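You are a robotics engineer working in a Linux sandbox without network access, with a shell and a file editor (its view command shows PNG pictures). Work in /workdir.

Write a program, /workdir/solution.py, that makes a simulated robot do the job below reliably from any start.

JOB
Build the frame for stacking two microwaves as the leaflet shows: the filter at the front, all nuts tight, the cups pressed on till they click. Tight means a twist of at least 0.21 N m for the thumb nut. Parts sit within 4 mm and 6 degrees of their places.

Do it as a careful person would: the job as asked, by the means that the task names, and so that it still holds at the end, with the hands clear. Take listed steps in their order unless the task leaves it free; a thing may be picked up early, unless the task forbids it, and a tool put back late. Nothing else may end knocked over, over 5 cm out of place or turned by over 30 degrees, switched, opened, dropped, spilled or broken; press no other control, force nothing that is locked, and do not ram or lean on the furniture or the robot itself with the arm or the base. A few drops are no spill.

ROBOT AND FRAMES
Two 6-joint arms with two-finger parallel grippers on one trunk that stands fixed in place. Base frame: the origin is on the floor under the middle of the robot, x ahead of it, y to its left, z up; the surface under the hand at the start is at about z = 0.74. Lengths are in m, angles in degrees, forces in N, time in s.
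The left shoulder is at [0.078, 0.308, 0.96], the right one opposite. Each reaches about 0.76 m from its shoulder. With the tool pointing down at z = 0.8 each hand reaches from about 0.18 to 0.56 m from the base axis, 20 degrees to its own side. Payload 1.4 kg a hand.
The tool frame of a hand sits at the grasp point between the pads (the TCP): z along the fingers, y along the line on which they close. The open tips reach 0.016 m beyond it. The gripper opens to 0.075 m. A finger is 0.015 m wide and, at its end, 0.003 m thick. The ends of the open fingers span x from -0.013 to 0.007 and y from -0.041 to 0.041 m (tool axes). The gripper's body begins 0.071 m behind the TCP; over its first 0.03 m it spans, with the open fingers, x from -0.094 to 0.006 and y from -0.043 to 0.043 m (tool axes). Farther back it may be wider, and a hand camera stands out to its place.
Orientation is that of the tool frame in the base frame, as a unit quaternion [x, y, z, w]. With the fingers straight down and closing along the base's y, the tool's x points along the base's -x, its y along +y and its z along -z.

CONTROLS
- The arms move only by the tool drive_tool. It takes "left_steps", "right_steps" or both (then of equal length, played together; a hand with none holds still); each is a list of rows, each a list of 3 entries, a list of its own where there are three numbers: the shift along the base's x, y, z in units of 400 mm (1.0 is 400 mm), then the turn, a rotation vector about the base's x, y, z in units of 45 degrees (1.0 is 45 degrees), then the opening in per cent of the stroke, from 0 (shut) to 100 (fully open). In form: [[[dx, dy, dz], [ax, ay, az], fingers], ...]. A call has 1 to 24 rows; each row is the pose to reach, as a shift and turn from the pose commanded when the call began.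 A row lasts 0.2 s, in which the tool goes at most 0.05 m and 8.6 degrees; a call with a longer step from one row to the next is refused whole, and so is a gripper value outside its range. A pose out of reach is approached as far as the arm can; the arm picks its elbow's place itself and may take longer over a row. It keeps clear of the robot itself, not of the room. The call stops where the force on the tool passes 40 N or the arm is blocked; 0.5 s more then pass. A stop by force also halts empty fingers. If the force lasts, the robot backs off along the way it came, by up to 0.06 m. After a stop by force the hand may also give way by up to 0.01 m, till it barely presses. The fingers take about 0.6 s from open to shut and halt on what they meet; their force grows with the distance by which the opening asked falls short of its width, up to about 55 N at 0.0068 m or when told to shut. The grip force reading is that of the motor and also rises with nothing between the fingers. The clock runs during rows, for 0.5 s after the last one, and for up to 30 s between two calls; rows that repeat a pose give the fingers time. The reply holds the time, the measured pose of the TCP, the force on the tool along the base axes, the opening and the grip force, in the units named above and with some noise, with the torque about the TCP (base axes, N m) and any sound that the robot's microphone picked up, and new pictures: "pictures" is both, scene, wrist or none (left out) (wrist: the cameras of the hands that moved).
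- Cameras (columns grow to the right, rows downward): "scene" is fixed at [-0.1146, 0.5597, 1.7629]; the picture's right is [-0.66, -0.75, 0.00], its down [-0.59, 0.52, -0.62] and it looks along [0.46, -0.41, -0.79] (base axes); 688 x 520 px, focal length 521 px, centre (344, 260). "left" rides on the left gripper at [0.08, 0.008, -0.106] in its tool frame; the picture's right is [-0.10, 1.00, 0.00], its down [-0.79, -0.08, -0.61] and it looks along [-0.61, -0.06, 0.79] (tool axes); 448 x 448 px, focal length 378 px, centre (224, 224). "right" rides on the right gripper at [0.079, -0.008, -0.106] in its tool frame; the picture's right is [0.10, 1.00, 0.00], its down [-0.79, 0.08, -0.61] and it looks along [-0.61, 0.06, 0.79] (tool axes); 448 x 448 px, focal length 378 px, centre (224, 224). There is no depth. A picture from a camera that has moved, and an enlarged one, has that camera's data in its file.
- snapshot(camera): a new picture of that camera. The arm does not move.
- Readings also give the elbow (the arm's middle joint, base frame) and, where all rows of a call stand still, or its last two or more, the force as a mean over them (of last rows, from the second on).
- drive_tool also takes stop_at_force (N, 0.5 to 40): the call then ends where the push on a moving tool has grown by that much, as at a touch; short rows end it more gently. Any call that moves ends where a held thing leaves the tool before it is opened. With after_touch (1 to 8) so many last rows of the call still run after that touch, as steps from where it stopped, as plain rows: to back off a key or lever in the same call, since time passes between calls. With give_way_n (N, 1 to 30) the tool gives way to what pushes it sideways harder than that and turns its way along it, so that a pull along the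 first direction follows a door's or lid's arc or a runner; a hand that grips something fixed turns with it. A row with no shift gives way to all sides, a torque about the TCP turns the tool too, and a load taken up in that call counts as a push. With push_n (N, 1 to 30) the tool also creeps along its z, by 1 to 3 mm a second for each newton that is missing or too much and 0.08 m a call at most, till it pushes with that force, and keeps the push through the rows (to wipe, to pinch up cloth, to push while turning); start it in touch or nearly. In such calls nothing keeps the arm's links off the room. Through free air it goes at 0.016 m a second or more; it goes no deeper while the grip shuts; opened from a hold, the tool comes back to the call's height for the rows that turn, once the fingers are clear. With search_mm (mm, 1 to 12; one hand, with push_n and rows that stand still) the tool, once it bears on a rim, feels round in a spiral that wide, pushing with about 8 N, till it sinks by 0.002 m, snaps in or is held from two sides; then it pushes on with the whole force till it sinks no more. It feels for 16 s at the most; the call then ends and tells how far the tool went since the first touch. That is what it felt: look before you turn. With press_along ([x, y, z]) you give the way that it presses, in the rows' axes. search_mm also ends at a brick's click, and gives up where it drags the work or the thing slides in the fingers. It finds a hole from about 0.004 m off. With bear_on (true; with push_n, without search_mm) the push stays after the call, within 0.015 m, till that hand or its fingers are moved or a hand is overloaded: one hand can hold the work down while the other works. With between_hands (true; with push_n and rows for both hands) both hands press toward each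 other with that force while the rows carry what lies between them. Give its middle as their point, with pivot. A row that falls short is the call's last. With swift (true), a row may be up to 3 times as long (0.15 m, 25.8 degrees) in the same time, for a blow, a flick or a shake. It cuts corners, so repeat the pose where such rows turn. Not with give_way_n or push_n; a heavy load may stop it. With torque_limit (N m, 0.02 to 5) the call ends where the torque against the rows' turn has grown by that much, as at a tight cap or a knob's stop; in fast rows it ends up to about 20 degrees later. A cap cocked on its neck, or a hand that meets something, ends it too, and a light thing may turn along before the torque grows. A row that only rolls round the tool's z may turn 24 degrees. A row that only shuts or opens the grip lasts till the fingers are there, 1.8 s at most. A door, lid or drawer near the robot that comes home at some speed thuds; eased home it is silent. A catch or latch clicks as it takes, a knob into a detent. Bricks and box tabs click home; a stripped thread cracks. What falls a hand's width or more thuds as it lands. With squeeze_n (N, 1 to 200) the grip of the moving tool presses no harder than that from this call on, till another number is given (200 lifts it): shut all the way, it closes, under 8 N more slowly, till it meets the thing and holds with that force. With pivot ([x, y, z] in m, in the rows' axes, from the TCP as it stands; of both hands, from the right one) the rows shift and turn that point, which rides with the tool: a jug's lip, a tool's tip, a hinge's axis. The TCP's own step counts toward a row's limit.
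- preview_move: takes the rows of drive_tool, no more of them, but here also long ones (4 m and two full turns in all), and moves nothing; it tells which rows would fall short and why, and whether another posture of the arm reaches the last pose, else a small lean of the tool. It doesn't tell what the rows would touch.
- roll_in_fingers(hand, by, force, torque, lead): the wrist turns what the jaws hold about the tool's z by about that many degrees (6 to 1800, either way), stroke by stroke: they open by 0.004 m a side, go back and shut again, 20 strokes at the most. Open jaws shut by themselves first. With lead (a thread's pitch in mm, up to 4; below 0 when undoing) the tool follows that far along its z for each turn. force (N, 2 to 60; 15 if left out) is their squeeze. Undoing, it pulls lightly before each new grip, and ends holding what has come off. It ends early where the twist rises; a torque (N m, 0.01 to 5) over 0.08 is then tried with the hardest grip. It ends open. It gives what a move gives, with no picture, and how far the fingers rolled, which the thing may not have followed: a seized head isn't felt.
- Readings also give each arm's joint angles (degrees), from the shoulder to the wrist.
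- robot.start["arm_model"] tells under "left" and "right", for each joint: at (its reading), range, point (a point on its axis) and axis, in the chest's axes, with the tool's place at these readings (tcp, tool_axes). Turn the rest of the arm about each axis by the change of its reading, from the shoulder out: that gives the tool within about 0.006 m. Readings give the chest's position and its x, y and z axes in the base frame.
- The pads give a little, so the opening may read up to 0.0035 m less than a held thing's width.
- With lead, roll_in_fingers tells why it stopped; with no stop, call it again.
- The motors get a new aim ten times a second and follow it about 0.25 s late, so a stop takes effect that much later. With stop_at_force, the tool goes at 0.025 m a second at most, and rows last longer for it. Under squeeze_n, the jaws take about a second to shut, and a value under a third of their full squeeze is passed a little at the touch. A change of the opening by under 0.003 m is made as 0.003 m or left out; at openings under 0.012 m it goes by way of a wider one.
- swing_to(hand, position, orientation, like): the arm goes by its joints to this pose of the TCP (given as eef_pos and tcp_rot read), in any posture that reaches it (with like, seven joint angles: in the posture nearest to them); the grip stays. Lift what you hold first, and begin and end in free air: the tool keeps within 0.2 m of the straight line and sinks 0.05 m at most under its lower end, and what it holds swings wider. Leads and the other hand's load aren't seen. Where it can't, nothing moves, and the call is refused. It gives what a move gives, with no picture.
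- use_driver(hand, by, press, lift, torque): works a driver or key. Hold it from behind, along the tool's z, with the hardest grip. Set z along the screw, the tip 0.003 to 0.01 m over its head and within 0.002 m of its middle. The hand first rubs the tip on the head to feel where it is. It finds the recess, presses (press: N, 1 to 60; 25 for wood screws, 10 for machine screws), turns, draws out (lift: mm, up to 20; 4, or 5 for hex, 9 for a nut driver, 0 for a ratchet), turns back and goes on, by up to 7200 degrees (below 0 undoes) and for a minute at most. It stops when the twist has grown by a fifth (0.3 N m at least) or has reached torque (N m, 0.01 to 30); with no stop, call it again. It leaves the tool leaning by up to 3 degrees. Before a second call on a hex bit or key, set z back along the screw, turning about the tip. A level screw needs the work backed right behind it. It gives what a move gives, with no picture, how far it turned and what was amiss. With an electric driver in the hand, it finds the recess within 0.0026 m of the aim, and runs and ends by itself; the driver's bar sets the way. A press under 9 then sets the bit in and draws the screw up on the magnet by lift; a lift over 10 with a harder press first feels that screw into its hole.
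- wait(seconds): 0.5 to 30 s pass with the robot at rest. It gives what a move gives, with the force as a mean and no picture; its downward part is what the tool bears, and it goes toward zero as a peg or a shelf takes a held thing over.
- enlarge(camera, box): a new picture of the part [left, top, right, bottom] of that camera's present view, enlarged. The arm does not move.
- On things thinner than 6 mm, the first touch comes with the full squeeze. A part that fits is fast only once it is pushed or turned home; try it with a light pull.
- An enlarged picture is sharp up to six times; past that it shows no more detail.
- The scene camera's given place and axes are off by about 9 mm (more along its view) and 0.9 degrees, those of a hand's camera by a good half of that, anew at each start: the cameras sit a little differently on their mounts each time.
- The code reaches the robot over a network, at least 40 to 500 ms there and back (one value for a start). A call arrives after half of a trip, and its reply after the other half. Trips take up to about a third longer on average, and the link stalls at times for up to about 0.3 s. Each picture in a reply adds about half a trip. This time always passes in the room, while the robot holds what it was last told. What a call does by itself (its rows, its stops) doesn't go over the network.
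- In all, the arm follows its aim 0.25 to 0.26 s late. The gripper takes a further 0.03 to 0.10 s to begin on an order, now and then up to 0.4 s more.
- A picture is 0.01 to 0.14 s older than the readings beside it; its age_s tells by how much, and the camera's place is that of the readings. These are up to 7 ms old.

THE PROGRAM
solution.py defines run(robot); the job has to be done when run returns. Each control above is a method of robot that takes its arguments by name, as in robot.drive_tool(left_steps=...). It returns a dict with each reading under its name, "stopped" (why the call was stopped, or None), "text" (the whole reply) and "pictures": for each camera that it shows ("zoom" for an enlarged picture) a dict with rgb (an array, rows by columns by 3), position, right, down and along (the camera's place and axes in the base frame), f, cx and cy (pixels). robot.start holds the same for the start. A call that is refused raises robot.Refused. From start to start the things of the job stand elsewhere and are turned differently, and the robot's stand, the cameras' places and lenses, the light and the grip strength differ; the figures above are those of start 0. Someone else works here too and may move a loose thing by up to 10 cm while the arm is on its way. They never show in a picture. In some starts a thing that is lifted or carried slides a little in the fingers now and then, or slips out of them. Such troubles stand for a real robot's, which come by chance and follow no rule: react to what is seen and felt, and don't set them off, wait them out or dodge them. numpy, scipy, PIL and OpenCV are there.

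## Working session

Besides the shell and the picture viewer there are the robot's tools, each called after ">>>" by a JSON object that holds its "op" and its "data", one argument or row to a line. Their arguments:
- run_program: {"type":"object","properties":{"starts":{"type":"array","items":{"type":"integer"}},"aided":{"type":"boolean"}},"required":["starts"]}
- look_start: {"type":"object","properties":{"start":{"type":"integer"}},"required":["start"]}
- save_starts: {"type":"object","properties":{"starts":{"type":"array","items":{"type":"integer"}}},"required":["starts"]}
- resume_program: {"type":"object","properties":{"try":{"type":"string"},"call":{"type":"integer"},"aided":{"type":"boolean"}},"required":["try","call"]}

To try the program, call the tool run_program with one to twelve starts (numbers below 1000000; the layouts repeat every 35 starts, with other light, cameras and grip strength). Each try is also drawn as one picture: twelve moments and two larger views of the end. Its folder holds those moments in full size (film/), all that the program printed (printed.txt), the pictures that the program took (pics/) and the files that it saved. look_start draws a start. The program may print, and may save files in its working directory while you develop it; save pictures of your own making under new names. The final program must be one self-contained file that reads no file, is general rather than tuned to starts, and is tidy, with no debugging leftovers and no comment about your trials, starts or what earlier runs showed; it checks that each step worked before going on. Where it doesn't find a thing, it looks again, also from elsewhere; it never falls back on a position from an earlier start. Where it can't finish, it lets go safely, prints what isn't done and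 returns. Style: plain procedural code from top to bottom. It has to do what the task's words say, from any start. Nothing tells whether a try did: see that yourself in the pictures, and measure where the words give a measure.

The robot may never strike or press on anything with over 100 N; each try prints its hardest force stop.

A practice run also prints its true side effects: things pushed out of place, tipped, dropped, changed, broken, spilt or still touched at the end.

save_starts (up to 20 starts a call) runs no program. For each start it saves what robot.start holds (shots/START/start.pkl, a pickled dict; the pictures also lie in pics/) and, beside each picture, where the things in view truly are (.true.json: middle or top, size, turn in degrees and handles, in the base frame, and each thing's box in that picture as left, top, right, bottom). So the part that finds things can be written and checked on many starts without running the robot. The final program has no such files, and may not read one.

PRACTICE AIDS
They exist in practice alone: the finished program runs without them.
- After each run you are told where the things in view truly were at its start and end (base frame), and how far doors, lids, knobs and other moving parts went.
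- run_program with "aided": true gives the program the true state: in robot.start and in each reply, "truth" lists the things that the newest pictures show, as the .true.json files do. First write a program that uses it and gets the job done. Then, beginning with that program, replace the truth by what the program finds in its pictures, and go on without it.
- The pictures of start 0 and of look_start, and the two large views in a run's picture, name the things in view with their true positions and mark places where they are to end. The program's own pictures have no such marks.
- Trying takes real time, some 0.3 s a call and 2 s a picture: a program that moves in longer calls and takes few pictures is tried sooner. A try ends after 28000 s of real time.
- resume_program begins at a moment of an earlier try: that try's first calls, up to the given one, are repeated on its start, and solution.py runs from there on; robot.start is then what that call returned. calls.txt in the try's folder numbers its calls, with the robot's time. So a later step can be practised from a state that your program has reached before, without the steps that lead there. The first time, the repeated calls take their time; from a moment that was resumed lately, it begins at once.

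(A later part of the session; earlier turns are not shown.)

```bash
cd /workdir; cat src/10_geometry.py src/20_shapes.py
```

```text
"""Builds the stacking frame for two microwaves with two soft arms.

One Kalman filter holds the errors of both arms and cameras and the pose of
every part. Edge models of the parts, fitted to the pictures, feed it.
Lengths are in metres, joint angles in degrees, poses are 4 x 4 matrices.
"""
import contextlib
import math

import cv2
import numpy as np
from scipy.ndimage import gaussian_filter1d
from scipy.spatial import ConvexHull
from scipy.spatial.transform import Rotation

MM = 0.001
DEG = math.pi / 180
TABLE = 0.74
SIDE = {'left': 1, 'right': -1}
OTHER = {'left': 'right', 'right': 'left'}
RANDOM = np.random.default_rng(1)


# ---------------------------------------------------------------- poses

def shift(x=0.0, y=0.0, z=0.0):
    pose = np.eye(4)
    pose[:3, 3] = x, y, z
    return pose


def turn(axis, degrees):
    i, j = (axis + 1) % 3, (axis + 2) % 3
    pose = np.eye(4)
    pose[i, i] = pose[j, j] = math.cos(degrees * DEG)
    pose[j, i] = math.sin(degrees * DEG)
    pose[i, j] = -pose[j, i]
    return pose


def twist(six):
    """The pose that a shift and a rotation vector stand for."""
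    pose = shift(*six[:3])
    pose[:3, :3] = cv2.Rodrigues(np.array(six[3:], float))[0]
    return pose


def untwist(pose):
    return np.r_[pose[:3, 3], Rotation.from_matrix(pose[:3, :3]).as_rotvec()]


def inverse(pose):
    back = np.eye(4)
    back[:3, :3] = pose[:3, :3].T
    back[:3, 3] = -pose[:3, :3].T @ pose[:3, 3]
    return back


def adjoint(pose):
    """Carries a small twist from a pose's own axes into its parent's."""
    out = np.zeros((6, 6))
    out[:3, :3] = out[3:, 3:] = pose[:3, :3]
    out[:3, 3:] = np.cross(pose[:3, 3], pose[:3, :3].T).T
    return out


def moved(pose, points):
    return np.asarray(points, float) @ pose[:3, :3].T + pose[:3, 3]


def between(a, b, share):
    step = untwist(inverse(a) @ b)
    return a @ twist(step * share)


def angle_between(a, b):
    cosine = (np.sum(a[:3, :3] * b[:3, :3]) - 1) / 2
    return math.acos(min(1.0, max(-1.0, cosine))) / DEG


def spread(x, y, z, about_x, about_y, about_z):
    """A covariance from deviations in millimetres and degrees."""
    return np.diag(np.array([x * MM, y * MM, z * MM,
                             about_x * DEG, about_y * DEG, about_z * DEG]) ** 2)


DOWN = turn(1, 180)


def pointing(yaw=0.0, tilt=0.0, side=0.0):
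    """The tool turned by yaw, its fingers tilted forward and sideways from straight down."""
    return turn(2, yaw) @ turn(0, side) @ turn(1, -tilt) @ DOWN


# ---------------------------------------------------------------- arm kinematics

LOW = np.array([-148.0, -88, 19, -88, 2, -118])
HIGH = np.array([173.0, 118, 175, 88, 178, 118])
USABLE_LOW = LOW + (0, 0, 16, 0, 0, 0)  # the elbow does not really straighten as far as it reads
JOINT_AXIS = (2, 1, 1, 1, 0, 2)
FLANGE = shift(-0.044, 0, -0.1663) @ DOWN


def arm_frames(hand, q):
    """The frame behind each of the six joints, then the tool's."""
    s = SIDE[hand]
    frames = [shift(0.06, 0.3 * s, 0.96) @ turn(2, -s * q[0])]
    frames.append(frames[-1] @ shift(0.02) @ turn(1, q[1]))
    frames.append(frames[-1] @ shift(z=0.264) @ turn(1, q[2] - 90))
    frames.append(frames[-1] @ shift(0.245, 0, 0.06) @ turn(1, q[3] - 90))
    frames.append(frames[-1] @ shift(z=-0.074) @ turn(0, s * (q[4] - 90)))
    frames.append(frames[-1] @ turn(2, s * q[5]))
    frames.append(frames[-1] @ FLANGE)
    return np.array(frames)


def joint_twists(hand, frames):
    """One column for each joint: the twist about the origin for a radian of it."""
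    s = SIDE[hand]
    axes = frames[range(6), :3, JOINT_AXIS] * np.array([-s, 1, 1, 1, s, s])[:, None]
    return np.c_[np.cross(frames[:6, :3, 3], axes), axes].T


def arm_joints(hand, tool):
    """The joint angles for a tool pose, or None out of reach."""
    s = SIDE[hand]
    wrist = tool[:3, 3] - 0.044 * tool[:3, 0] - 0.1663 * tool[:3, 2] - [0.06, 0.3 * s, 0.96]
    swing = math.atan2(wrist[1], wrist[0]) / DEG
    local = turn(2, -swing) @ tool
    pitch = math.atan2(local[0, 2], -local[2, 2])
    side = math.asin(min(1.0, max(-1.0, local[1, 2]))) / DEG
    out = math.hypot(wrist[0], wrist[1]) - 0.02 - 0.074 * math.sin(pitch)
    up = wrist[2] + 0.074 * math.cos(pitch)
    upper, fore = 0.264, math.hypot(0.245, 0.06)
    cosine = (out ** 2 + up ** 2 - upper ** 2 - fore ** 2) / (2 * upper * fore)
    if abs(cosine) > 1:
        return None
    bend = math.acos(cosine)
    shoulder = math.atan2(out, up) - math.atan2(fore * math.sin(bend), upper + fore * cosine)
    elbow = bend + math.atan2(0.06, 0.245)
    rest = turn(0, -side) @ turn(1, pitch / DEG) @ local @ DOWN
    return np.array([-s * swing, shoulder / DEG, elbow / DEG, 180 - (pitch + shoulder + elbow) / DEG,
                     90 + s * side, s * math.atan2(rest[1, 0], rest[0, 0]) / DEG])


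def weight_torques(hand, q, load=None):
    """What the arm's weight, and a load (mass, place in the tool frame), do to each joint."""
    frames = arm_frames(hand, q)
    at = frames[:, :3, 3]
    masses = [(1, 1.3, (at[1] + at[2]) / 2), (2, 0.9, (at[2] + at[3]) / 2),
              (3, 0.45, (at[3] + at[4]) / 2), (4, 0.35, at[4]),
              (5, 0.8, moved(frames[6], (-0.044, 0, -0.1)))]
    if load:
        masses.append((5, load[0], moved(frames[6], load[1])))
    wrenches = np.zeros((6, 6))
    for last, mass, place in masses:
        wrenches[:last + 1] += 9.81 * mass * np.array([0, 0, -1, -place[1], place[0], 0])
    return np.sum(wrenches * joint_twists(hand, frames).T, axis=1)


# ---------------------------------------------------------------- shapes, in millimetres

def block(x, y, z):
    return np.array([(a, b, c) for a in x for b in y for c in z], float)


def ring(x, y, z, radius, count=48):
    angles = np.linspace(0, 2 * math.pi, count + 1)
    return np.c_[x + radius * np.cos(angles), y + radius * np.sin(angles), np.full(count + 1, z)]


def drum(x, y, z, radius):
    return np.vstack([ring(x, y, end, radius, 12)[:-1] for end in z])


def outline(corners):
    return [np.array([a, b], float) for a, b in zip(corners, list(corners[1:]) + [corners[0]])]


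def rectangle(x, y, z):
    return outline([(x[0], y[0], z), (x[1], y[0], z), (x[1], y[1], z), (x[0], y[1], z)])


def uprights(corners, z):
    return [np.array([(x, y, z[0]), (x, y, z[1])], float) for x, y in corners]


def block_edges(x, y, z):
    return rectangle(x, y, z[0]) + rectangle(x, y, z[1]) + uprights([(a, b) for a in x for b in y], z)


def hull_planes(points):
    """Rows (normal, offset) that are negative inside the points' hull, in metres."""
    return np.unique(np.round(ConvexHull(np.asarray(points) * MM).equations, 6), axis=0)


def filling(corners, step):
    """Balls (x, y, z, radius) that roughly fill the box round some corners, in metres."""
    low, high = corners.min(axis=0), corners.max(axis=0)
    radius = min((high - low).min() / 2, step / 2)
    axes = [np.linspace(a + radius, b - radius, int(math.ceil((b - a - 2 * radius) / step)) + 1)
            for a, b in zip(low, high)]
    return np.array([(*centre, radius) for centre in block(*axes)]) * MM


def shape(solids, edges=(), rounds=(), mass=0.0):
    """Convex solids for hiding and touching, sampled edges, and upright cylinders for their outlines."""
    points, tangents, groups = [np.zeros((0, 3))], [np.zeros((0, 3))], []
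    for group, line in enumerate(edges):
        for a, b in zip(line[:-1], line[1:]):
            length = np.linalg.norm(b - a)
            count = int(math.ceil(length / (0.7 if length < 60 else 1.5)))
            points.append(a + (b - a) * (np.arange(count)[:, None] + 0.5) / count)
            tangents.append(np.tile((b - a) / length, (count, 1)))
            groups += [group] * count
    corners = np.vstack(solids)
    return dict(points=np.vstack(points) * MM, tangents=np.vstack(tangents), groups=np.array(groups, int),
                rounds=np.array(rounds, float) * MM, solids=[hull_planes(solid) for solid in solids],
                corners=corners * MM, size=np.ptp(corners, axis=0).max() * MM, mass=mass,
                balls=np.vstack([filling(solid, 12) for solid in solids]))


STUDS = [(x, y) for x in (-130, 130) for y in (-230, 230)]


def plate_shape():
    solids = [block((-160, 160), (-260, 260), (0, 3))]
    edges = rectangle((-159.7, 159.7), (-259.7, 259.7), 2.7) + rectangle((-110, -70), (-70, 70), 3.4)
    for x, y in STUDS:
        boss = (x - 9.5, x + 9.5), (y - 9.5, y + 9.5), (3, 11)
        solids += [block(*boss), drum(x, y, (3, 83), 4)]
        edges += [ring(x, y, 82.8, 3.45, 16)]
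    return shape(solids, edges, [(x, y, 14, 81, 3.9) for x, y in STUDS])


def pillar_shape():
    edges = []
    for quarter in range(4):
        face = []
        for z in (-25, 25):
            face += [np.array(pair, float) for pair in (
                [(20, -20, z), (20, -3.3, z)], [(20, 3.3, z), (20, 20, z)], [(10.55, -10.55, z), (10.55, 10.55, z)])]
        face += uprights([(20, 20)], (-25, 25)) + uprights([(20, -2.25), (20, 2.25)], (-21, 21))
        edges += [moved(turn(2, 90 * quarter), line) for line in face]
    return shape([block((-20, 20), (-20, 20), (-25, 25))], edges, mass=0.05)


def panel_shape(length, mass, slots=()):
    sides = (-length / 2, length / 2), (-1.5, 1.5), (-24, 24)
    edges = block_edges(*sides)
    for x in slots:
        for y in sides[1]:
            edges += outline([(x - 4, y, -14.75), (x + 4, y, -14.75), (x + 4, y, 14.75), (x - 4, y, 14.75)])
    return shape([block(*sides)], edges, mass=mass)


def rail_shape():
    sides = (-205, 232.5), (-22.5, 22.5), (-5, 5)
    edges = block_edges(*sides) + rectangle((213.25, 220.25), (-10.75, 10.75), 5)
    edges += [ring(x, 0, 5, 4.95, 24) for x in (-130, 130)] + [ring(x, 0, 12, 4.0, 24) for x in (-180, 180)]
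    return shape([block(*sides)] + [drum(x, 0, (5, 12), 4.5) for x in (-180, 180)], edges, mass=0.45)


def nut_shape():
    edges = [ring(0, 0, 7.25, 14), ring(0, 0, 7.25, 4.35), ring(0, 0, -2.75, 14.2), ring(0, 0, -7.25, 8),
             ring(0, 0, -7.25, 4.35)]
    return shape([drum(0, 0, (-2.75, 7.25), 14.3), drum(0, 0, (-7.25, -2.75), 8)], edges,
                 [(0, 0, -2.5, 7, 14.4)], mass=0.02)


def cup_shape():
    edges = [ring(0, 0, -9, 20), ring(0, 0, 9, 20), ring(0, 0, 9, 17.45)]
    return shape([drum(0, 0, (-9, 9), 20)], edges, [(0, 0, -9, 9, 20)], mass=0.02)


def stop_shape():
    body, tongue = ((-7, 7), (-18, 18), (-15.5, 24.5)), ((-2.75, 2.75), (-9.5, 9.5), (-24.5, -15.5))
    rounded = (-6.6, 6.6), (-17.6, 17.6), (-15.1, 24.1)
    return shape([block(*rounded), block(*tongue)], block_edges(*rounded) + block_edges(*tongue), mass=0.02)


PANELS = ('short vent', 'long vent', 'filter')
SHAPE = {
    'plate': plate_shape(), 'pillar': pillar_shape(), 'rail': rail_shape(), 'filter': panel_shape(430, 0.07),
    'short vent': panel_shape(230, 0.15, range(-80, 81, 20)), 'long vent': panel_shape(430, 0.28, range(-180, 181, 20)),
    'nut': nut_shape(), 'cup': cup_shape(), 'stop': stop_shape(),
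}

# A finger's cross-sections in the tool frame: z, x from, x to, thickness.
FINGER = np.array([(16, -7, 5, 3), (0, -20, 5, 6), (-22, -40, 4, 11), (-38, -60, 3, 19), (-57, -97, 2, 27)], float)
FINGER_SOLIDS = {s: [hull_planes(np.vstack([block((a, b), (0, s * thick), (z,)) for z, a, b, thick in FINGER[i:i + 2]]))
                     for i in range(len(FINGER) - 1)] for s in (1, -1)}
TOOL_BLOCKS = [block((-97, 2), (-46, 46), (-85, -57)), block((-75, -13), (-31, 31), (-200, -85)),
               block((-142, -75), (-31, 31), (-215, -140)), block((70, 101), (-20, 20), (-135, -106)),
               block((-15, 75), (-16, 16), (-160, -128))]
LINK_BLOCKS = {1: block((-40, 40), (-45, 45), (-35, 300)), 2: block((-35, 280), (-42, 42), (-30, 98)),
               3: block((-35, 35), (-35, 35), (-100, 30))}
ROBOT_BLOCKS = [block((-400, 158), (-425, 425), (798, 848)), block((-60, 60), (-80, 80), (848, 1400))] + [
    block((10, 115), (y - 50, y + 50), (848, 1000)) for y in (-300, 300)]


def finger_balls():
    balls = []
    for z in (14.5, 10, 5, 0, -6, -13, -21, -30, -40, -50):
        a, b, thick = (np.interp(-z, -FINGER[:, 0], FINGER[:, i]) for i in (1, 2, 3))
        for x in np.linspace(a + thick / 2, b - thick / 2, int((b - a) / max(thick, 5)) + 1):
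            balls.append((x, thick / 2, z, thick / 2))
    return np.array(balls) * MM


FINGER_BALLS = finger_balls()
TOOL_BALLS = np.vstack([filling(corners, 26) for corners in TOOL_BLOCKS]) + (0, 0, 0, 0.004)
LINK_BALLS = {link: filling(corners, 80) for link, corners in LINK_BLOCKS.items()}
TOOL_SOLIDS = [hull_planes(corners) for corners in TOOL_BLOCKS]
LINK_SOLIDS = {link: hull_planes(corners) for link, corners in LINK_BLOCKS.items()}
ROBOT_SOLIDS = [hull_planes(corners) for corners in ROBOT_BLOCKS]
TABLE_SOLID = hull_planes(block((100, 1200), (-1000, 1000), (600, 740)))
LEAFLET_SOLID = hull_planes(np.vstack([block((290, 500), (-330, 330), (0,)), block((400, 500), (-330, 330), (320,))]))


def placed(planes, pose, grow=0.0):
    planes = planes @ inverse(pose)
    planes[:, 3] -= grow
    return planes


def arm_solids(hand, grow=0.0):
    frames = true_frames(hand, true_joints(hand))
    solids = [placed(planes, frames[link], grow) for link, planes in LINK_SOLIDS.items()]
    solids += [placed(planes, frames[6], grow) for planes in TOOL_SOLIDS]
    for s, pieces in FINGER_SOLIDS.items():
        solids += [placed(planes, frames[6] @ shift(y=s * ARM[hand]['opening'] / 2), grow) for planes in pieces]
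    return solids


def body_solids(name, grow=0.0):
    pose = where(name)
    return [placed(planes, pose, grow) for planes in SHAPE[BODY[name]['kind']]['solids']]


def things():
    return [name for name, body in BODY.items() if body['kind']]


def bundle(solids):
    """All planes in one array, with the row at which each solid begins."""
    return np.vstack(solids), np.cumsum([0] + [len(planes) for planes in solids[:-1]])
```

```bash
cd /workdir; cat src/30_filter.py src/40_vision.py
```

```text
# ---------------------------------------------------------------- the filter

SIZE = 248
BODY = {}    # name: kind, parent, pose in the parent's frame, columns in the filter
ARM = {}     # hand: readings, command, error terms, what it holds
FILTER = {}  # covariance, free columns
ARM_TERMS = np.r_[[0.0] * 6, 0.045, 0.1, 0.3, 0.9, 0.16, -0.1, 0.56, [0.0] * 6]
ARM_TERMS_SPREAD = np.r_[[2.5] * 6, 0.03, 0.06, 0.25, 0.4, 0.08, 0.08, 0.15, [0.04] * 6]
POSTURE = ('q', 'rounding', 'swung')
WANDER = np.array([0.03, 0.03, 0.04, 0.05, 0.05, 0.07])


def put_body(name, kind, parent, pose, cov):
    """Enters a body, or enters it anew, knowing nothing of it but this."""
    columns = BODY[name]['columns'] if name in BODY else FILTER['free'].pop()
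    BODY[name] = dict(kind=kind, parent=parent, pose=pose, columns=columns)
    FILTER['cov'][columns] = FILTER['cov'][:, columns] = 0
    FILTER['cov'][columns, columns] = cov


def forget(name):
    FILTER['free'].append(BODY.pop(name)['columns'])


def loosen(name, cov):
    columns = BODY[name]['columns']
    FILTER['cov'][columns, columns] += cov


def weight_of(hand):
    held = ARM[hand]['held']
    return held and (SHAPE[BODY[held]['kind']]['mass'] * ARM[hand]['share'], BODY[held]['pose'][:3, 3])


def error_terms(hand, q):
    """How zero offsets, flex, backlash, the shortfall of a stretched arm and wander add to the joint readings."""
    torques, each = weight_torques(hand, q, weight_of(hand)), np.eye(6)
    backlash = np.c_[each[3] * math.tanh(torques[3] / 0.3), each[0] * ARM[hand]['swung']]
    shortfall = np.array([0, -0.488, 1, -0.512, 0, 0]) / math.tan(np.clip(q[2] - 13.8, 17, 90) * DEG) ** 2
    return np.c_[each, np.diag(torques)[:, 1:5], backlash, shortfall, each]


def joint_errors(hand, q):
    return error_terms(hand, q) @ ARM[hand]['terms']


def true_joints(hand):
    return ARM[hand]['q'] + joint_errors(hand, ARM[hand]['q'])


def true_frames(hand, q):
    return BODY[hand + ' base']['pose'] @ arm_frames(hand, q)


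def locate(name):
    """A body's or hand's pose in the room, and its twist's derivative by the filter's state."""
    if name is None:
        return np.eye(4), np.zeros((6, SIZE))
    if name in SIDE:
        arm = ARM[name]
        terms = error_terms(name, arm['q'])
        frames = true_frames(name, arm['q'] + terms @ arm['terms'])
        slope = locate(name + ' base')[1]
        slope[:, arm['columns']] = joint_twists(name, frames) @ terms * DEG
        return frames[6] @ arm['rounding'], slope
    pose, slope = locate(BODY[name]['parent'])
    pose = pose @ BODY[name]['pose']
    slope[:, BODY[name]['columns']] = adjoint(pose)
    return pose, slope


def where(name):
    if name is None or name in SIDE:
        return locate(name)[0]
    return where(BODY[name]['parent']) @ BODY[name]['pose']


def relative(name, frame):
    """A body's pose in another's frame, with the derivative of its twist in its own axes."""
    pose, slope = locate(name)
    base, base_slope = locate(frame)
    return inverse(base) @ pose, adjoint(inverse(pose)) @ (slope - base_slope)


def doubt(name, frame):
    slope = relative(name, frame)[1]
    return slope @ FILTER['cov'] @ slope.T


def correct(change):
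    for body in BODY.values():
        body['pose'] = body['pose'] @ twist(change[body['columns']])
    for arm in ARM.values():
        arm['terms'] = arm['terms'] + change[arm['columns']]


def fuse(name, frame, measured, information, pull=0.0):
    """Takes in a measured pose of one body in another's frame."""
    pose, slope = relative(name, frame)
    cross = FILTER['cov'] @ slope.T
    gain = cross @ np.linalg.inv(np.eye(6) + 1.002 * information @ slope @ cross)
    cov = FILTER['cov'] - gain @ information @ cross.T
    FILTER['cov'] = (cov + cov.T) / 2
    correct(gain @ (pull + information @ untwist(inverse(pose) @ measured)))


def adjust(prior, sightings):
    """Solves for the state from a prior (covariance, poses, arm terms) and all plate sightings at once."""
    cov, poses, terms = prior
    now = {hand: {key: arm[key] for key in POSTURE} for hand, arm in ARM.items()}
    for _ in range(3):
        normal, gradient, back = np.zeros((SIZE, SIZE)), np.zeros(SIZE), np.zeros(SIZE)
        for name, pose in poses.items():
            back[BODY[name]['columns']] = untwist(inverse(BODY[name]['pose']) @ pose)
        for hand, arm in ARM.items():
            back[arm['columns']] = terms[hand] - arm['terms']
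        for hand, posture, fit in sightings:
            ARM[hand].update(posture)
            pose, slope = relative('plate', hand + ' camera')
            wander = slope[:, ARM[hand]['columns']][:, -6:] * WANDER
            slope[:, ARM[hand]['columns']][:, -6:] = 0
            blur = np.linalg.inv(np.eye(6) + fit['information'] @ wander @ wander.T)
            normal += slope.T @ blur @ fit['information'] @ slope
            gradient += slope.T @ blur @ (fit['pull'] + fit['information'] @ untwist(inverse(pose) @ fit['pose']))
        blend = np.linalg.inv(np.eye(SIZE) + cov @ normal)
        correct(blend @ (cov @ gradient + back))
    FILTER['cov'] = (blend @ cov + cov @ blend.T) / 2
    for hand, posture in now.items():
        ARM[hand].update(posture)


def assume(name, frame, pose, cov):
    """Takes in that a body has about this pose in another's frame."""
    fuse(name, frame, pose, np.linalg.inv(cov))


def attach(name, parent):
    """Lets a body ride with another from now on."""
    pose, slope = relative(name, parent)
    step = np.eye(SIZE)
    step[BODY[name]['columns']] = slope
    FILTER['cov'] = step @ FILTER['cov'] @ step.T
    BODY[name].update(parent=parent, pose=pose)


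def take_readings(reply):
    """Notes where the arms are; their wander is forgotten as the joints move on."""
    for hand, arm in ARM.items():
        q = np.array(reply[hand + '_joint angles'], float)[[0, 1, 3, 4, 5, 6]]
        read = shift(*reply[hand + '_eef_pos'])
        read[:3, :3] = Rotation.from_quat(reply[hand + '_tcp_rot']).as_matrix()
        travel = q - arm.get('q', q)
        keep = np.exp(-np.linalg.norm(travel) / 40 - 0.05 * (np.abs(travel).max() > 0.15))
        wander = slice(arm['columns'].stop - 6, arm['columns'].stop)
        FILTER['cov'][wander] *= keep
        FILTER['cov'][:, wander] *= keep
        FILTER['cov'][wander, wander] += np.diag(WANDER ** 2 * (1 - keep ** 2))
        arm['terms'][-6:] *= keep
        arm.update(q=q, read=read, rounding=inverse(arm_frames(hand, q)[6]) @ read,
                   swung=float(np.clip(arm['swung'] + travel[0] / 0.14, -1, 1)),
                   opening=reply[hand + '_opening'], squeeze=reply[hand + '_gripper_force'],
                   force=np.array(reply[hand + '_contact_force'], float), twist=reply[hand + '_wrist_torque'][2])


def camera_pose(picture):
    pose = shift(*picture['position'])
    axes = np.array([picture['right'], picture['down'], picture['along']], float).T
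    pose[:3, :3] = Rotation.from_matrix(axes).as_matrix()
    return pose


def start_filter(start):
    for table in (BODY, ARM, FILTER):
        table.clear()
    count = len(ARM_TERMS)
    FILTER.update(cov=np.zeros((SIZE, SIZE)), free=[slice(i - 6, i) for i in range(SIZE, 2 * count, -6)])
    for hand, columns in zip(SIDE, (slice(0, count), slice(count, 2 * count))):
        FILTER['cov'][columns, columns] = np.diag(ARM_TERMS_SPREAD ** 2)
        ARM[hand] = dict(columns=columns, terms=ARM_TERMS.copy(), held=None, share=1.0, swung=0.0, grip=100.0)
        foot = shift(0.06, 0.3 * SIDE[hand], 0.96)
        to_foot = adjoint(foot)
        put_body(hand + ' base', None, None, foot @ turn(1, -0.9) @ inverse(foot),
                 to_foot @ spread(3, 3, 5, 0.5, 0.4, 0.3) @ to_foot.T)
    take_readings(start)
    for hand, arm in ARM.items():
        mount = inverse(arm['read']) @ camera_pose(start['pictures'][hand])
        put_body(hand + ' camera', None, hand, mount, spread(3, 3, 7, 0.6, 0.6, 0.6))
        arm.update(command=arm['read'], synced=False, margin=0.008)


# ---------------------------------------------------------------- fitting edges to pictures

def opponent(rgb):
    red, green, blue = np.moveaxis(rgb.astype(np.float32), 2, 0)
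    return np.dstack([(red + green + blue) / 3, (red - blue) * 0.6, (red + blue - 2 * green) * 0.35])


def make_view(picture, camera):
    """Edges are found in the picture's tones, but placed in linear light, where blur does not shift them."""
    rgb = picture['rgb']
    return dict(camera=camera, rgb=rgb, f=picture['f'], centre=np.array([picture['cx'], picture['cy']]),
                size=np.array(rgb.shape[1::-1]), tones=opponent(rgb), light=opponent(((rgb + 14.0) / 269) ** 2.4))


def project(view, points):
    """Pixels of points given in the camera's frame."""
    return points[..., :2] / np.maximum(points[..., 2:], MM) * view['f'] + view['centre']


def in_picture(view, points, border=4):
    pixels = project(view, points)
    return (points[..., 2] > 0.02) & np.all((pixels > border) & (pixels < view['size'] - border), axis=-1)


def hidden(eye, points, solids, slack=0.0):
    """Which points have a solid between them and the eye, more than the slack before them."""
    planes, starts = bundle(solids)
    near = planes[:, :3] @ eye + planes[:, 3]
    far = points @ planes[:, :3].T + planes[:, 3]
    cut = near / (near - far + 1e-12)
    enter = np.maximum.reduceat(np.where(near > 0, np.where(far > 0, 2, cut), -1), starts, axis=1)
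    leave = np.minimum.reduceat(np.where((near <= 0) & (far > 0), cut, 1), starts, axis=1)
    before = 1 - slack / np.linalg.norm(points - eye, axis=1, keepdims=True)
    return np.any((enter > 0) & (enter < np.minimum(leave, before)), axis=1)


def in_sight(view, points, name=None):
    """Which points of the room nothing known hides from the camera, the named body apart."""
    eye = where(view['camera'])[:3, 3]
    columns = BODY[view['camera']]['columns']
    grow = MM + math.sqrt(FILTER['cov'][columns, columns][0, 0])
    robot = ROBOT_SOLIDS + arm_solids('left', grow) + arm_solids('right', grow)
    seen = ~hidden(eye, points, robot)
    others = [planes for other in things() if other != name for planes in body_solids(other)]
    return seen & ~hidden(eye, points, others, 4 * MM) if others else seen


def squashing(name):
    """How the fingers deform a body: a held cup goes oval."""
    body = BODY[name]
    if body['kind'] != 'cup' or body['parent'] not in SIDE:
        return np.eye(4)
    narrow = min(1.0, ARM[body['parent']]['opening'] / 0.039)
    axes = turn(2, math.atan2(-body['pose'][1, 0], body['pose'][1, 1]) / DEG)
    return axes @ np.diag([1 + 0.2 * (1 - narrow), narrow, 1, 1]) @ axes.T


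def own_samples(view, name, pose, spacing=4):
    """Visible points on a body's edges, with tangents and edge numbers; pose is in the camera's frame."""
    form, squash = SHAPE[BODY[name]['kind']], squashing(name)
    pose = pose @ squash
    eye = np.linalg.inv(pose)[:3, 3]
    points, tangents, groups = [form['points']], [form['tangents']], [form['groups']]
    for number, (x, y, low, high, radius) in enumerate(form['rounds']):
        distance = math.hypot(eye[0] - x, eye[1] - y)
        heights = np.arange(low + 0.5 * MM, high, 0.7 * MM)
        for side in (0, 1) if distance > radius * 1.2 else ():
            angle = math.atan2(eye[1] - y, eye[0] - x) + (2 * side - 1) * math.acos(radius / distance)
            points.append(block([x + radius * math.cos(angle)], [y + radius * math.sin(angle)], heights))
            tangents.append(np.tile((0, 0, 1.0), (len(heights), 1)))
            groups.append(np.full(len(heights), 500 + 2 * number + side))
    points, tangents, groups = np.vstack(points), np.vstack(tangents), np.concatenate(groups)
    grazed = BODY[name]['kind'] in PANELS and abs(eye[1]) < 0.27 * np.linalg.norm(eye - points, axis=1)
    keep = np.flatnonzero(in_picture(view, moved(pose, points)) & ~(grazed & (groups >= 12)))
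    if len(keep) > 1:
        steps = np.linalg.norm(np.diff(project(view, moved(pose, points[keep])), axis=0), axis=1)
        walked = np.cumsum(np.where(np.diff(keep) == 1, np.minimum(steps, spacing), 0))
        keep = keep[1:][np.diff(walked // spacing, prepend=0) > 0]
    keep = keep[~hidden(eye, points[keep], [placed(planes, np.eye(4), -0.3 * MM) for planes in form['solids']])]
    keep = keep[in_sight(view, moved(where(view['camera']) @ pose, points[keep]), name)]
    return moved(squash, points[keep]), moved(squash, tangents[keep]), groups[keep]


def edge_samples(view, names, pose):
    """The samples of some bodies that move as one, in the frame of the first."""
    samples = []
    for number, name in enumerate(names):
        own = inverse(where(names[0])) @ where(name)
        points, tangents, groups = own_samples(view, name, pose @ own)
        samples.append((moved(own, points), tangents @ own[:3, :3].T, groups + 1000 * number))
    return [np.concatenate(column) for column in zip(*samples)]


def edge_geometry(view, pose, points, tangents):
    """Pixels, their edge normals, and how the pixels move along those with the body's twist and scale."""
    seen = moved(pose, points)
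    pixels = project(view, seen)
    along = project(view, moved(pose, points + tangents * 1e-4)) - pixels
    normals = np.c_[along[:, 1], -along[:, 0]] / (np.linalg.norm(along, axis=1, keepdims=True) + 1e-12)
    rate = np.c_[normals, -np.sum(normals * seen[:, :2], axis=1) / seen[:, 2]] * view['f'] / seen[:, 2:]
    rate = rate @ pose[:3, :3]
    return pixels, normals, np.c_[rate, np.cross(points, rate), np.sum(rate * points, axis=1)]


def nearest_edges(view, pixels, normals, reach):
    """How far along each normal the picture's edge lies, and how strong it is."""
    offsets = np.arange(-reach - 3, reach + 4)
    along = np.c_[-normals[:, 1], normals[:, 0]]
    grid = (pixels[:, None, None] - 0.5 + normals[:, None, None] * offsets[:, None]
            + along[:, None, None] * np.array([-1.5, -0.5, 0.5, 1.5])[:, None, None])
    grid = grid.reshape(len(pixels), -1, 2).astype(np.float32)
    strips = cv2.remap(view['light'], grid, None, cv2.INTER_LINEAR, borderMode=cv2.BORDER_REPLICATE)
    strips = strips.reshape(len(pixels), 4, len(offsets), 3).mean(axis=1)
    slopes = np.linalg.norm(gaussian_filter1d(strips, 0.8, axis=1, order=1), axis=2)
    before, middle, after = slopes[:, 2:-4], slopes[:, 3:-3], slopes[:, 4:-2]
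    peaks = middle * (middle >= before) * (middle >= after) * 112 / strips[:, 3:-3, 0] ** 0.583
    best = np.argmax(peaks / (peaks + 4) * np.exp(-0.5 * (offsets[3:-3] / (0.7 * reach)) ** 2), axis=1)
    a, b, c = (values[np.arange(len(best)), best] for values in (before, middle, after))
    fine = np.clip(0.5 * (a - c) / np.minimum(a - 2 * b + c, -1e-6), -0.6, 0.6)
    return best - reach + fine, peaks[np.arange(len(best)), best]


def edge_map(view):
    """For twelve directions of the normal and each pixel, the nearest edge pixel of that direction."""
    if 'edges' not in view:
        smooth = cv2.GaussianBlur(view['tones'], (0, 0), 1.0)
        dx, dy = cv2.Sobel(smooth, cv2.CV_32F, 1, 0), cv2.Sobel(smooth, cv2.CV_32F, 0, 1)
        edges = cv2.Canny(dx.astype(np.int16), dy.astype(np.int16), 12, 22, L2gradient=True) > 0
        angle = np.arctan2(2 * (dx * dy).sum(axis=2), (dx * dx - dy * dy).sum(axis=2)) / 2 / math.pi * 12
        maps = []
        for direction in range(12):
            own = edges & (np.abs((angle - direction + 6) % 12 - 6) < 1.1)
            labels = cv2.distanceTransformWithLabels(np.uint8(~own), cv2.DIST_L2, 3, labelType=cv2.DIST_LABEL_PIXEL)[1]
            maps.append(np.float32(np.vstack([(-999, -999), np.argwhere(own)[:, ::-1] + 0.5]))[labels])
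        view.update(edges=np.array(maps), contours=np.uint8(edges))
    return view['edges']


def search_edges(view, names, pose, cov):
    """A few good poses within a covariance of this one: many random starts are drawn to the nearest edges."""
    points, tangents, groups = edge_samples(view, names, pose)
    if len(points) < 12:
        return []
    pick = np.argsort(RANDOM.random(len(points)) * np.sqrt(np.bincount(groups)[groups]))[:120]
    points = points[pick]
    _, normals, rates = edge_geometry(view, pose, points, tangents[pick])
    rates = rates[:, :6]
    width = math.sqrt(np.trace(rates.T @ rates @ cov) / len(points))
    if width < 0.7:
        return []
    direction = np.round(np.arctan2(normals[:, 1], normals[:, 0]) / math.pi * 12).astype(int) % 12
    outer = (rates[:, :, None] * rates[:, None, :]).reshape(-1, 36)
    prior = np.linalg.inv(cov)
    count = int(np.clip(60 * width, 80, 1200))
    twists = RANDOM.normal(size=(count, 6)) @ np.linalg.cholesky(cov).T * 1.2
    scales = 2 * max(width / 2, 1) ** RANDOM.random((count, 1))
    for step in range(13):
        turned = pose[:3, :3] @ Rotation.from_rotvec(twists[:, 3:]).as_matrix()
        seen = points @ turned.transpose(0, 2, 1) + moved(pose, twists[:, :3])[:, None]
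        pixels = project(view, seen)
        column, row = np.moveaxis(np.clip(pixels, 0, view['size'] - 1).astype(int), 2, 0)
        gaps = edge_map(view)[direction, row, column] - pixels
        squares = np.sum(gaps ** 2, axis=2)
        scores = np.mean(1 / (1 + squares / (2.5 if step > 7 else 6)), axis=1)
        order = np.argsort(0.003 * np.sum((twists @ prior) * twists, axis=1) - scores)
        if step == 12:
            break
        weights = 0.3 / scales ** 2 / (1 + squares / scales ** 2) ** 2
        normal = (weights @ outer).reshape(-1, 6, 6) + 2 * prior
        gradient = (weights * np.sum(gaps * normals, axis=2)) @ rates - twists @ prior * (step > 3)
        twists = twists + np.linalg.solve(normal, gradient[:, :, None])[:, :, 0]
        scales = np.maximum(scales * 0.7, 1.5)
        if step in (3, 5, 7):
            twists, scales = twists[order[:len(order) // 3 + 8]], scales[order[:len(order) // 3 + 8]]
    best = []
    for six in twists[order]:
        if all(np.abs(rates @ (six - other)).max() > 2.5 for other in best):
            best.append(six)
    return [pose @ twist(six) for six in best[:3]]


def fit_edges(view, names, pose, expected, cov):
    """Refines a pose in the camera's frame; gives it with the picture's information and its support."""
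    prior = np.linalg.inv(cov)
    size = SHAPE[BODY[names[0]]['kind']]['size']
    points, tangents, groups = edge_samples(view, names, pose)
    if len(points) < 12:
        return None
    member = groups[:, None] == np.unique(groups)
    unsure = np.where(np.unique(groups) >= 500, 0.4 * MM, 0.1 * MM)
    for reach, tolerance in ((4, 1.5), (3, 1.0), (2, 0.7)):
        pixels, normals, rates = edge_geometry(view, pose, points, tangents)
        gaps, strength = nearest_edges(view, pixels, normals, reach)
        bias = 0.2 ** 2 + (unsure * view['f'] / np.linalg.norm(moved(pose, points), axis=1).mean()) ** 2
        offset = untwist(inverse(expected) @ pose)
        step = np.zeros(6)
        for _ in range(3):
            left = gaps - rates[:, :6] @ step
            weights = (strength > 1.2) / (0.25 ** 2 + (1.5 / (strength + 1e-3)) ** 2) / (1 + (left / tolerance) ** 2) ** 2
            table = np.c_[rates, gaps]
            shared = (member * weights[:, None]).T @ table
            normal = (table.T * weights) @ table - (shared.T / (1 / bias + weights @ member)) @ shared
            normal -= np.outer(normal[:, 6], normal[6]) / (normal[6, 6] + (size / (0.3 * MM)) ** 2)
            information, pull = normal[:6, :6], normal[:6, 7] + normal[:6, :6] @ offset
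            step = np.linalg.solve(information + prior, pull) - offset
        pose = pose @ twist(step)
    left = gaps - rates[:, :6] @ step
    good = (strength > 1.5) & (np.abs(left) < 0.8 + member @ np.sqrt(bias))
    blur = np.linalg.inv(np.eye(6) + information @ spread(0.08, 0.08, 0.08, *[0.15 * MM / size / DEG] * 3))
    offset = offset + step
    return dict(pose=pose, information=blur @ information, pull=blur @ (pull - information @ offset),
                support=good.mean(), count=len(good),
                surprise=math.sqrt(offset @ prior @ offset),
                dbg=(pixels + normals * gaps[:, None], good, points, groups, left, strength, normals))  #dbg


def match(view, name, guesses=(), around=None, riders=()):
    """Fits a body, with its riders, where it is expected or else around each of some guesses at its pose in the room."""
    camera = where(view['camera'])
    expected = inverse(camera) @ where(name)
    cov = doubt(name, view['camera']) + spread(0.05, 0.05, 0.05, 0.02, 0.02, 0.02)
    starts = []
    for pose in [inverse(camera) @ guess for guess in guesses] or [expected]:
        starts += [pose] + search_edges(view, [name, *riders], pose, around if guesses else cov)
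    fits = [fit_edges(view, [name, *riders], pose, expected, cov) for pose in starts]
    return max(filter(None, fits), key=lambda fit: fit['support'] - 0.002 * fit['surprise'] ** 2, default=None)


def sight(view, name, guesses=(), around=None, support=0.5):
    """Measures a body in a picture: True if it is found, False if not, None if it is out of view."""
    fit = match(view, name, guesses, around)
    found = fit and bool(fit['support'] >= support and fit['surprise'] < 6)
    dbg_sight(view, name, fit, found)  #dbg
    if found:
        fuse(name, view['camera'], fit['pose'], fit['information'], fit['pull'])
    return found


def colour_mask(view, colour):
    """Where the picture shows a colour, with the holes in coloured things filled."""
    if colour not in view:
        red, green, blue = np.moveaxis(cv2.GaussianBlur(view['rgb'].astype(np.float32), (0, 0), 0.8) + 4, 2, 0)
        masks = dict(red=(red > 2.1 * green) & (red > 2.1 * blue) & (green < 1.35 * blue) & (red > 50),
                     blue=(blue > 1.45 * red) & (blue > 1.2 * green) & (blue > 24),
                     orange=(red > 0.97 * green) & (green > 1.44 * blue) & (red > 50),
                     black=np.maximum(red, np.maximum(green, blue)) < max(62, 0.48 * np.median(red[:len(red) // 3])))
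        mask = cv2.morphologyEx(np.uint8(masks[colour]), cv2.MORPH_CLOSE, np.ones((5, 5), np.uint8))
        if colour != 'black':
            cv2.drawContours(mask, cv2.findContours(mask, cv2.RETR_EXTERNAL, cv2.CHAIN_APPROX_SIMPLE)[0], -1, 1, -1)
        view[colour] = np.float32(mask)
    return view[colour]


def on_level(view, pixels, height):
    """The points of a level plane that some pixels show."""
    camera = where(view['camera'])
    pixels = np.atleast_2d(pixels)
    rays = np.c_[(pixels - view['centre']) / view['f'], np.ones(len(pixels))] @ camera[:3, :3].T
    return camera[:3, 3] + rays * (height - camera[2, 3]) / np.minimum(rays[:, 2:], -1e-3)
```

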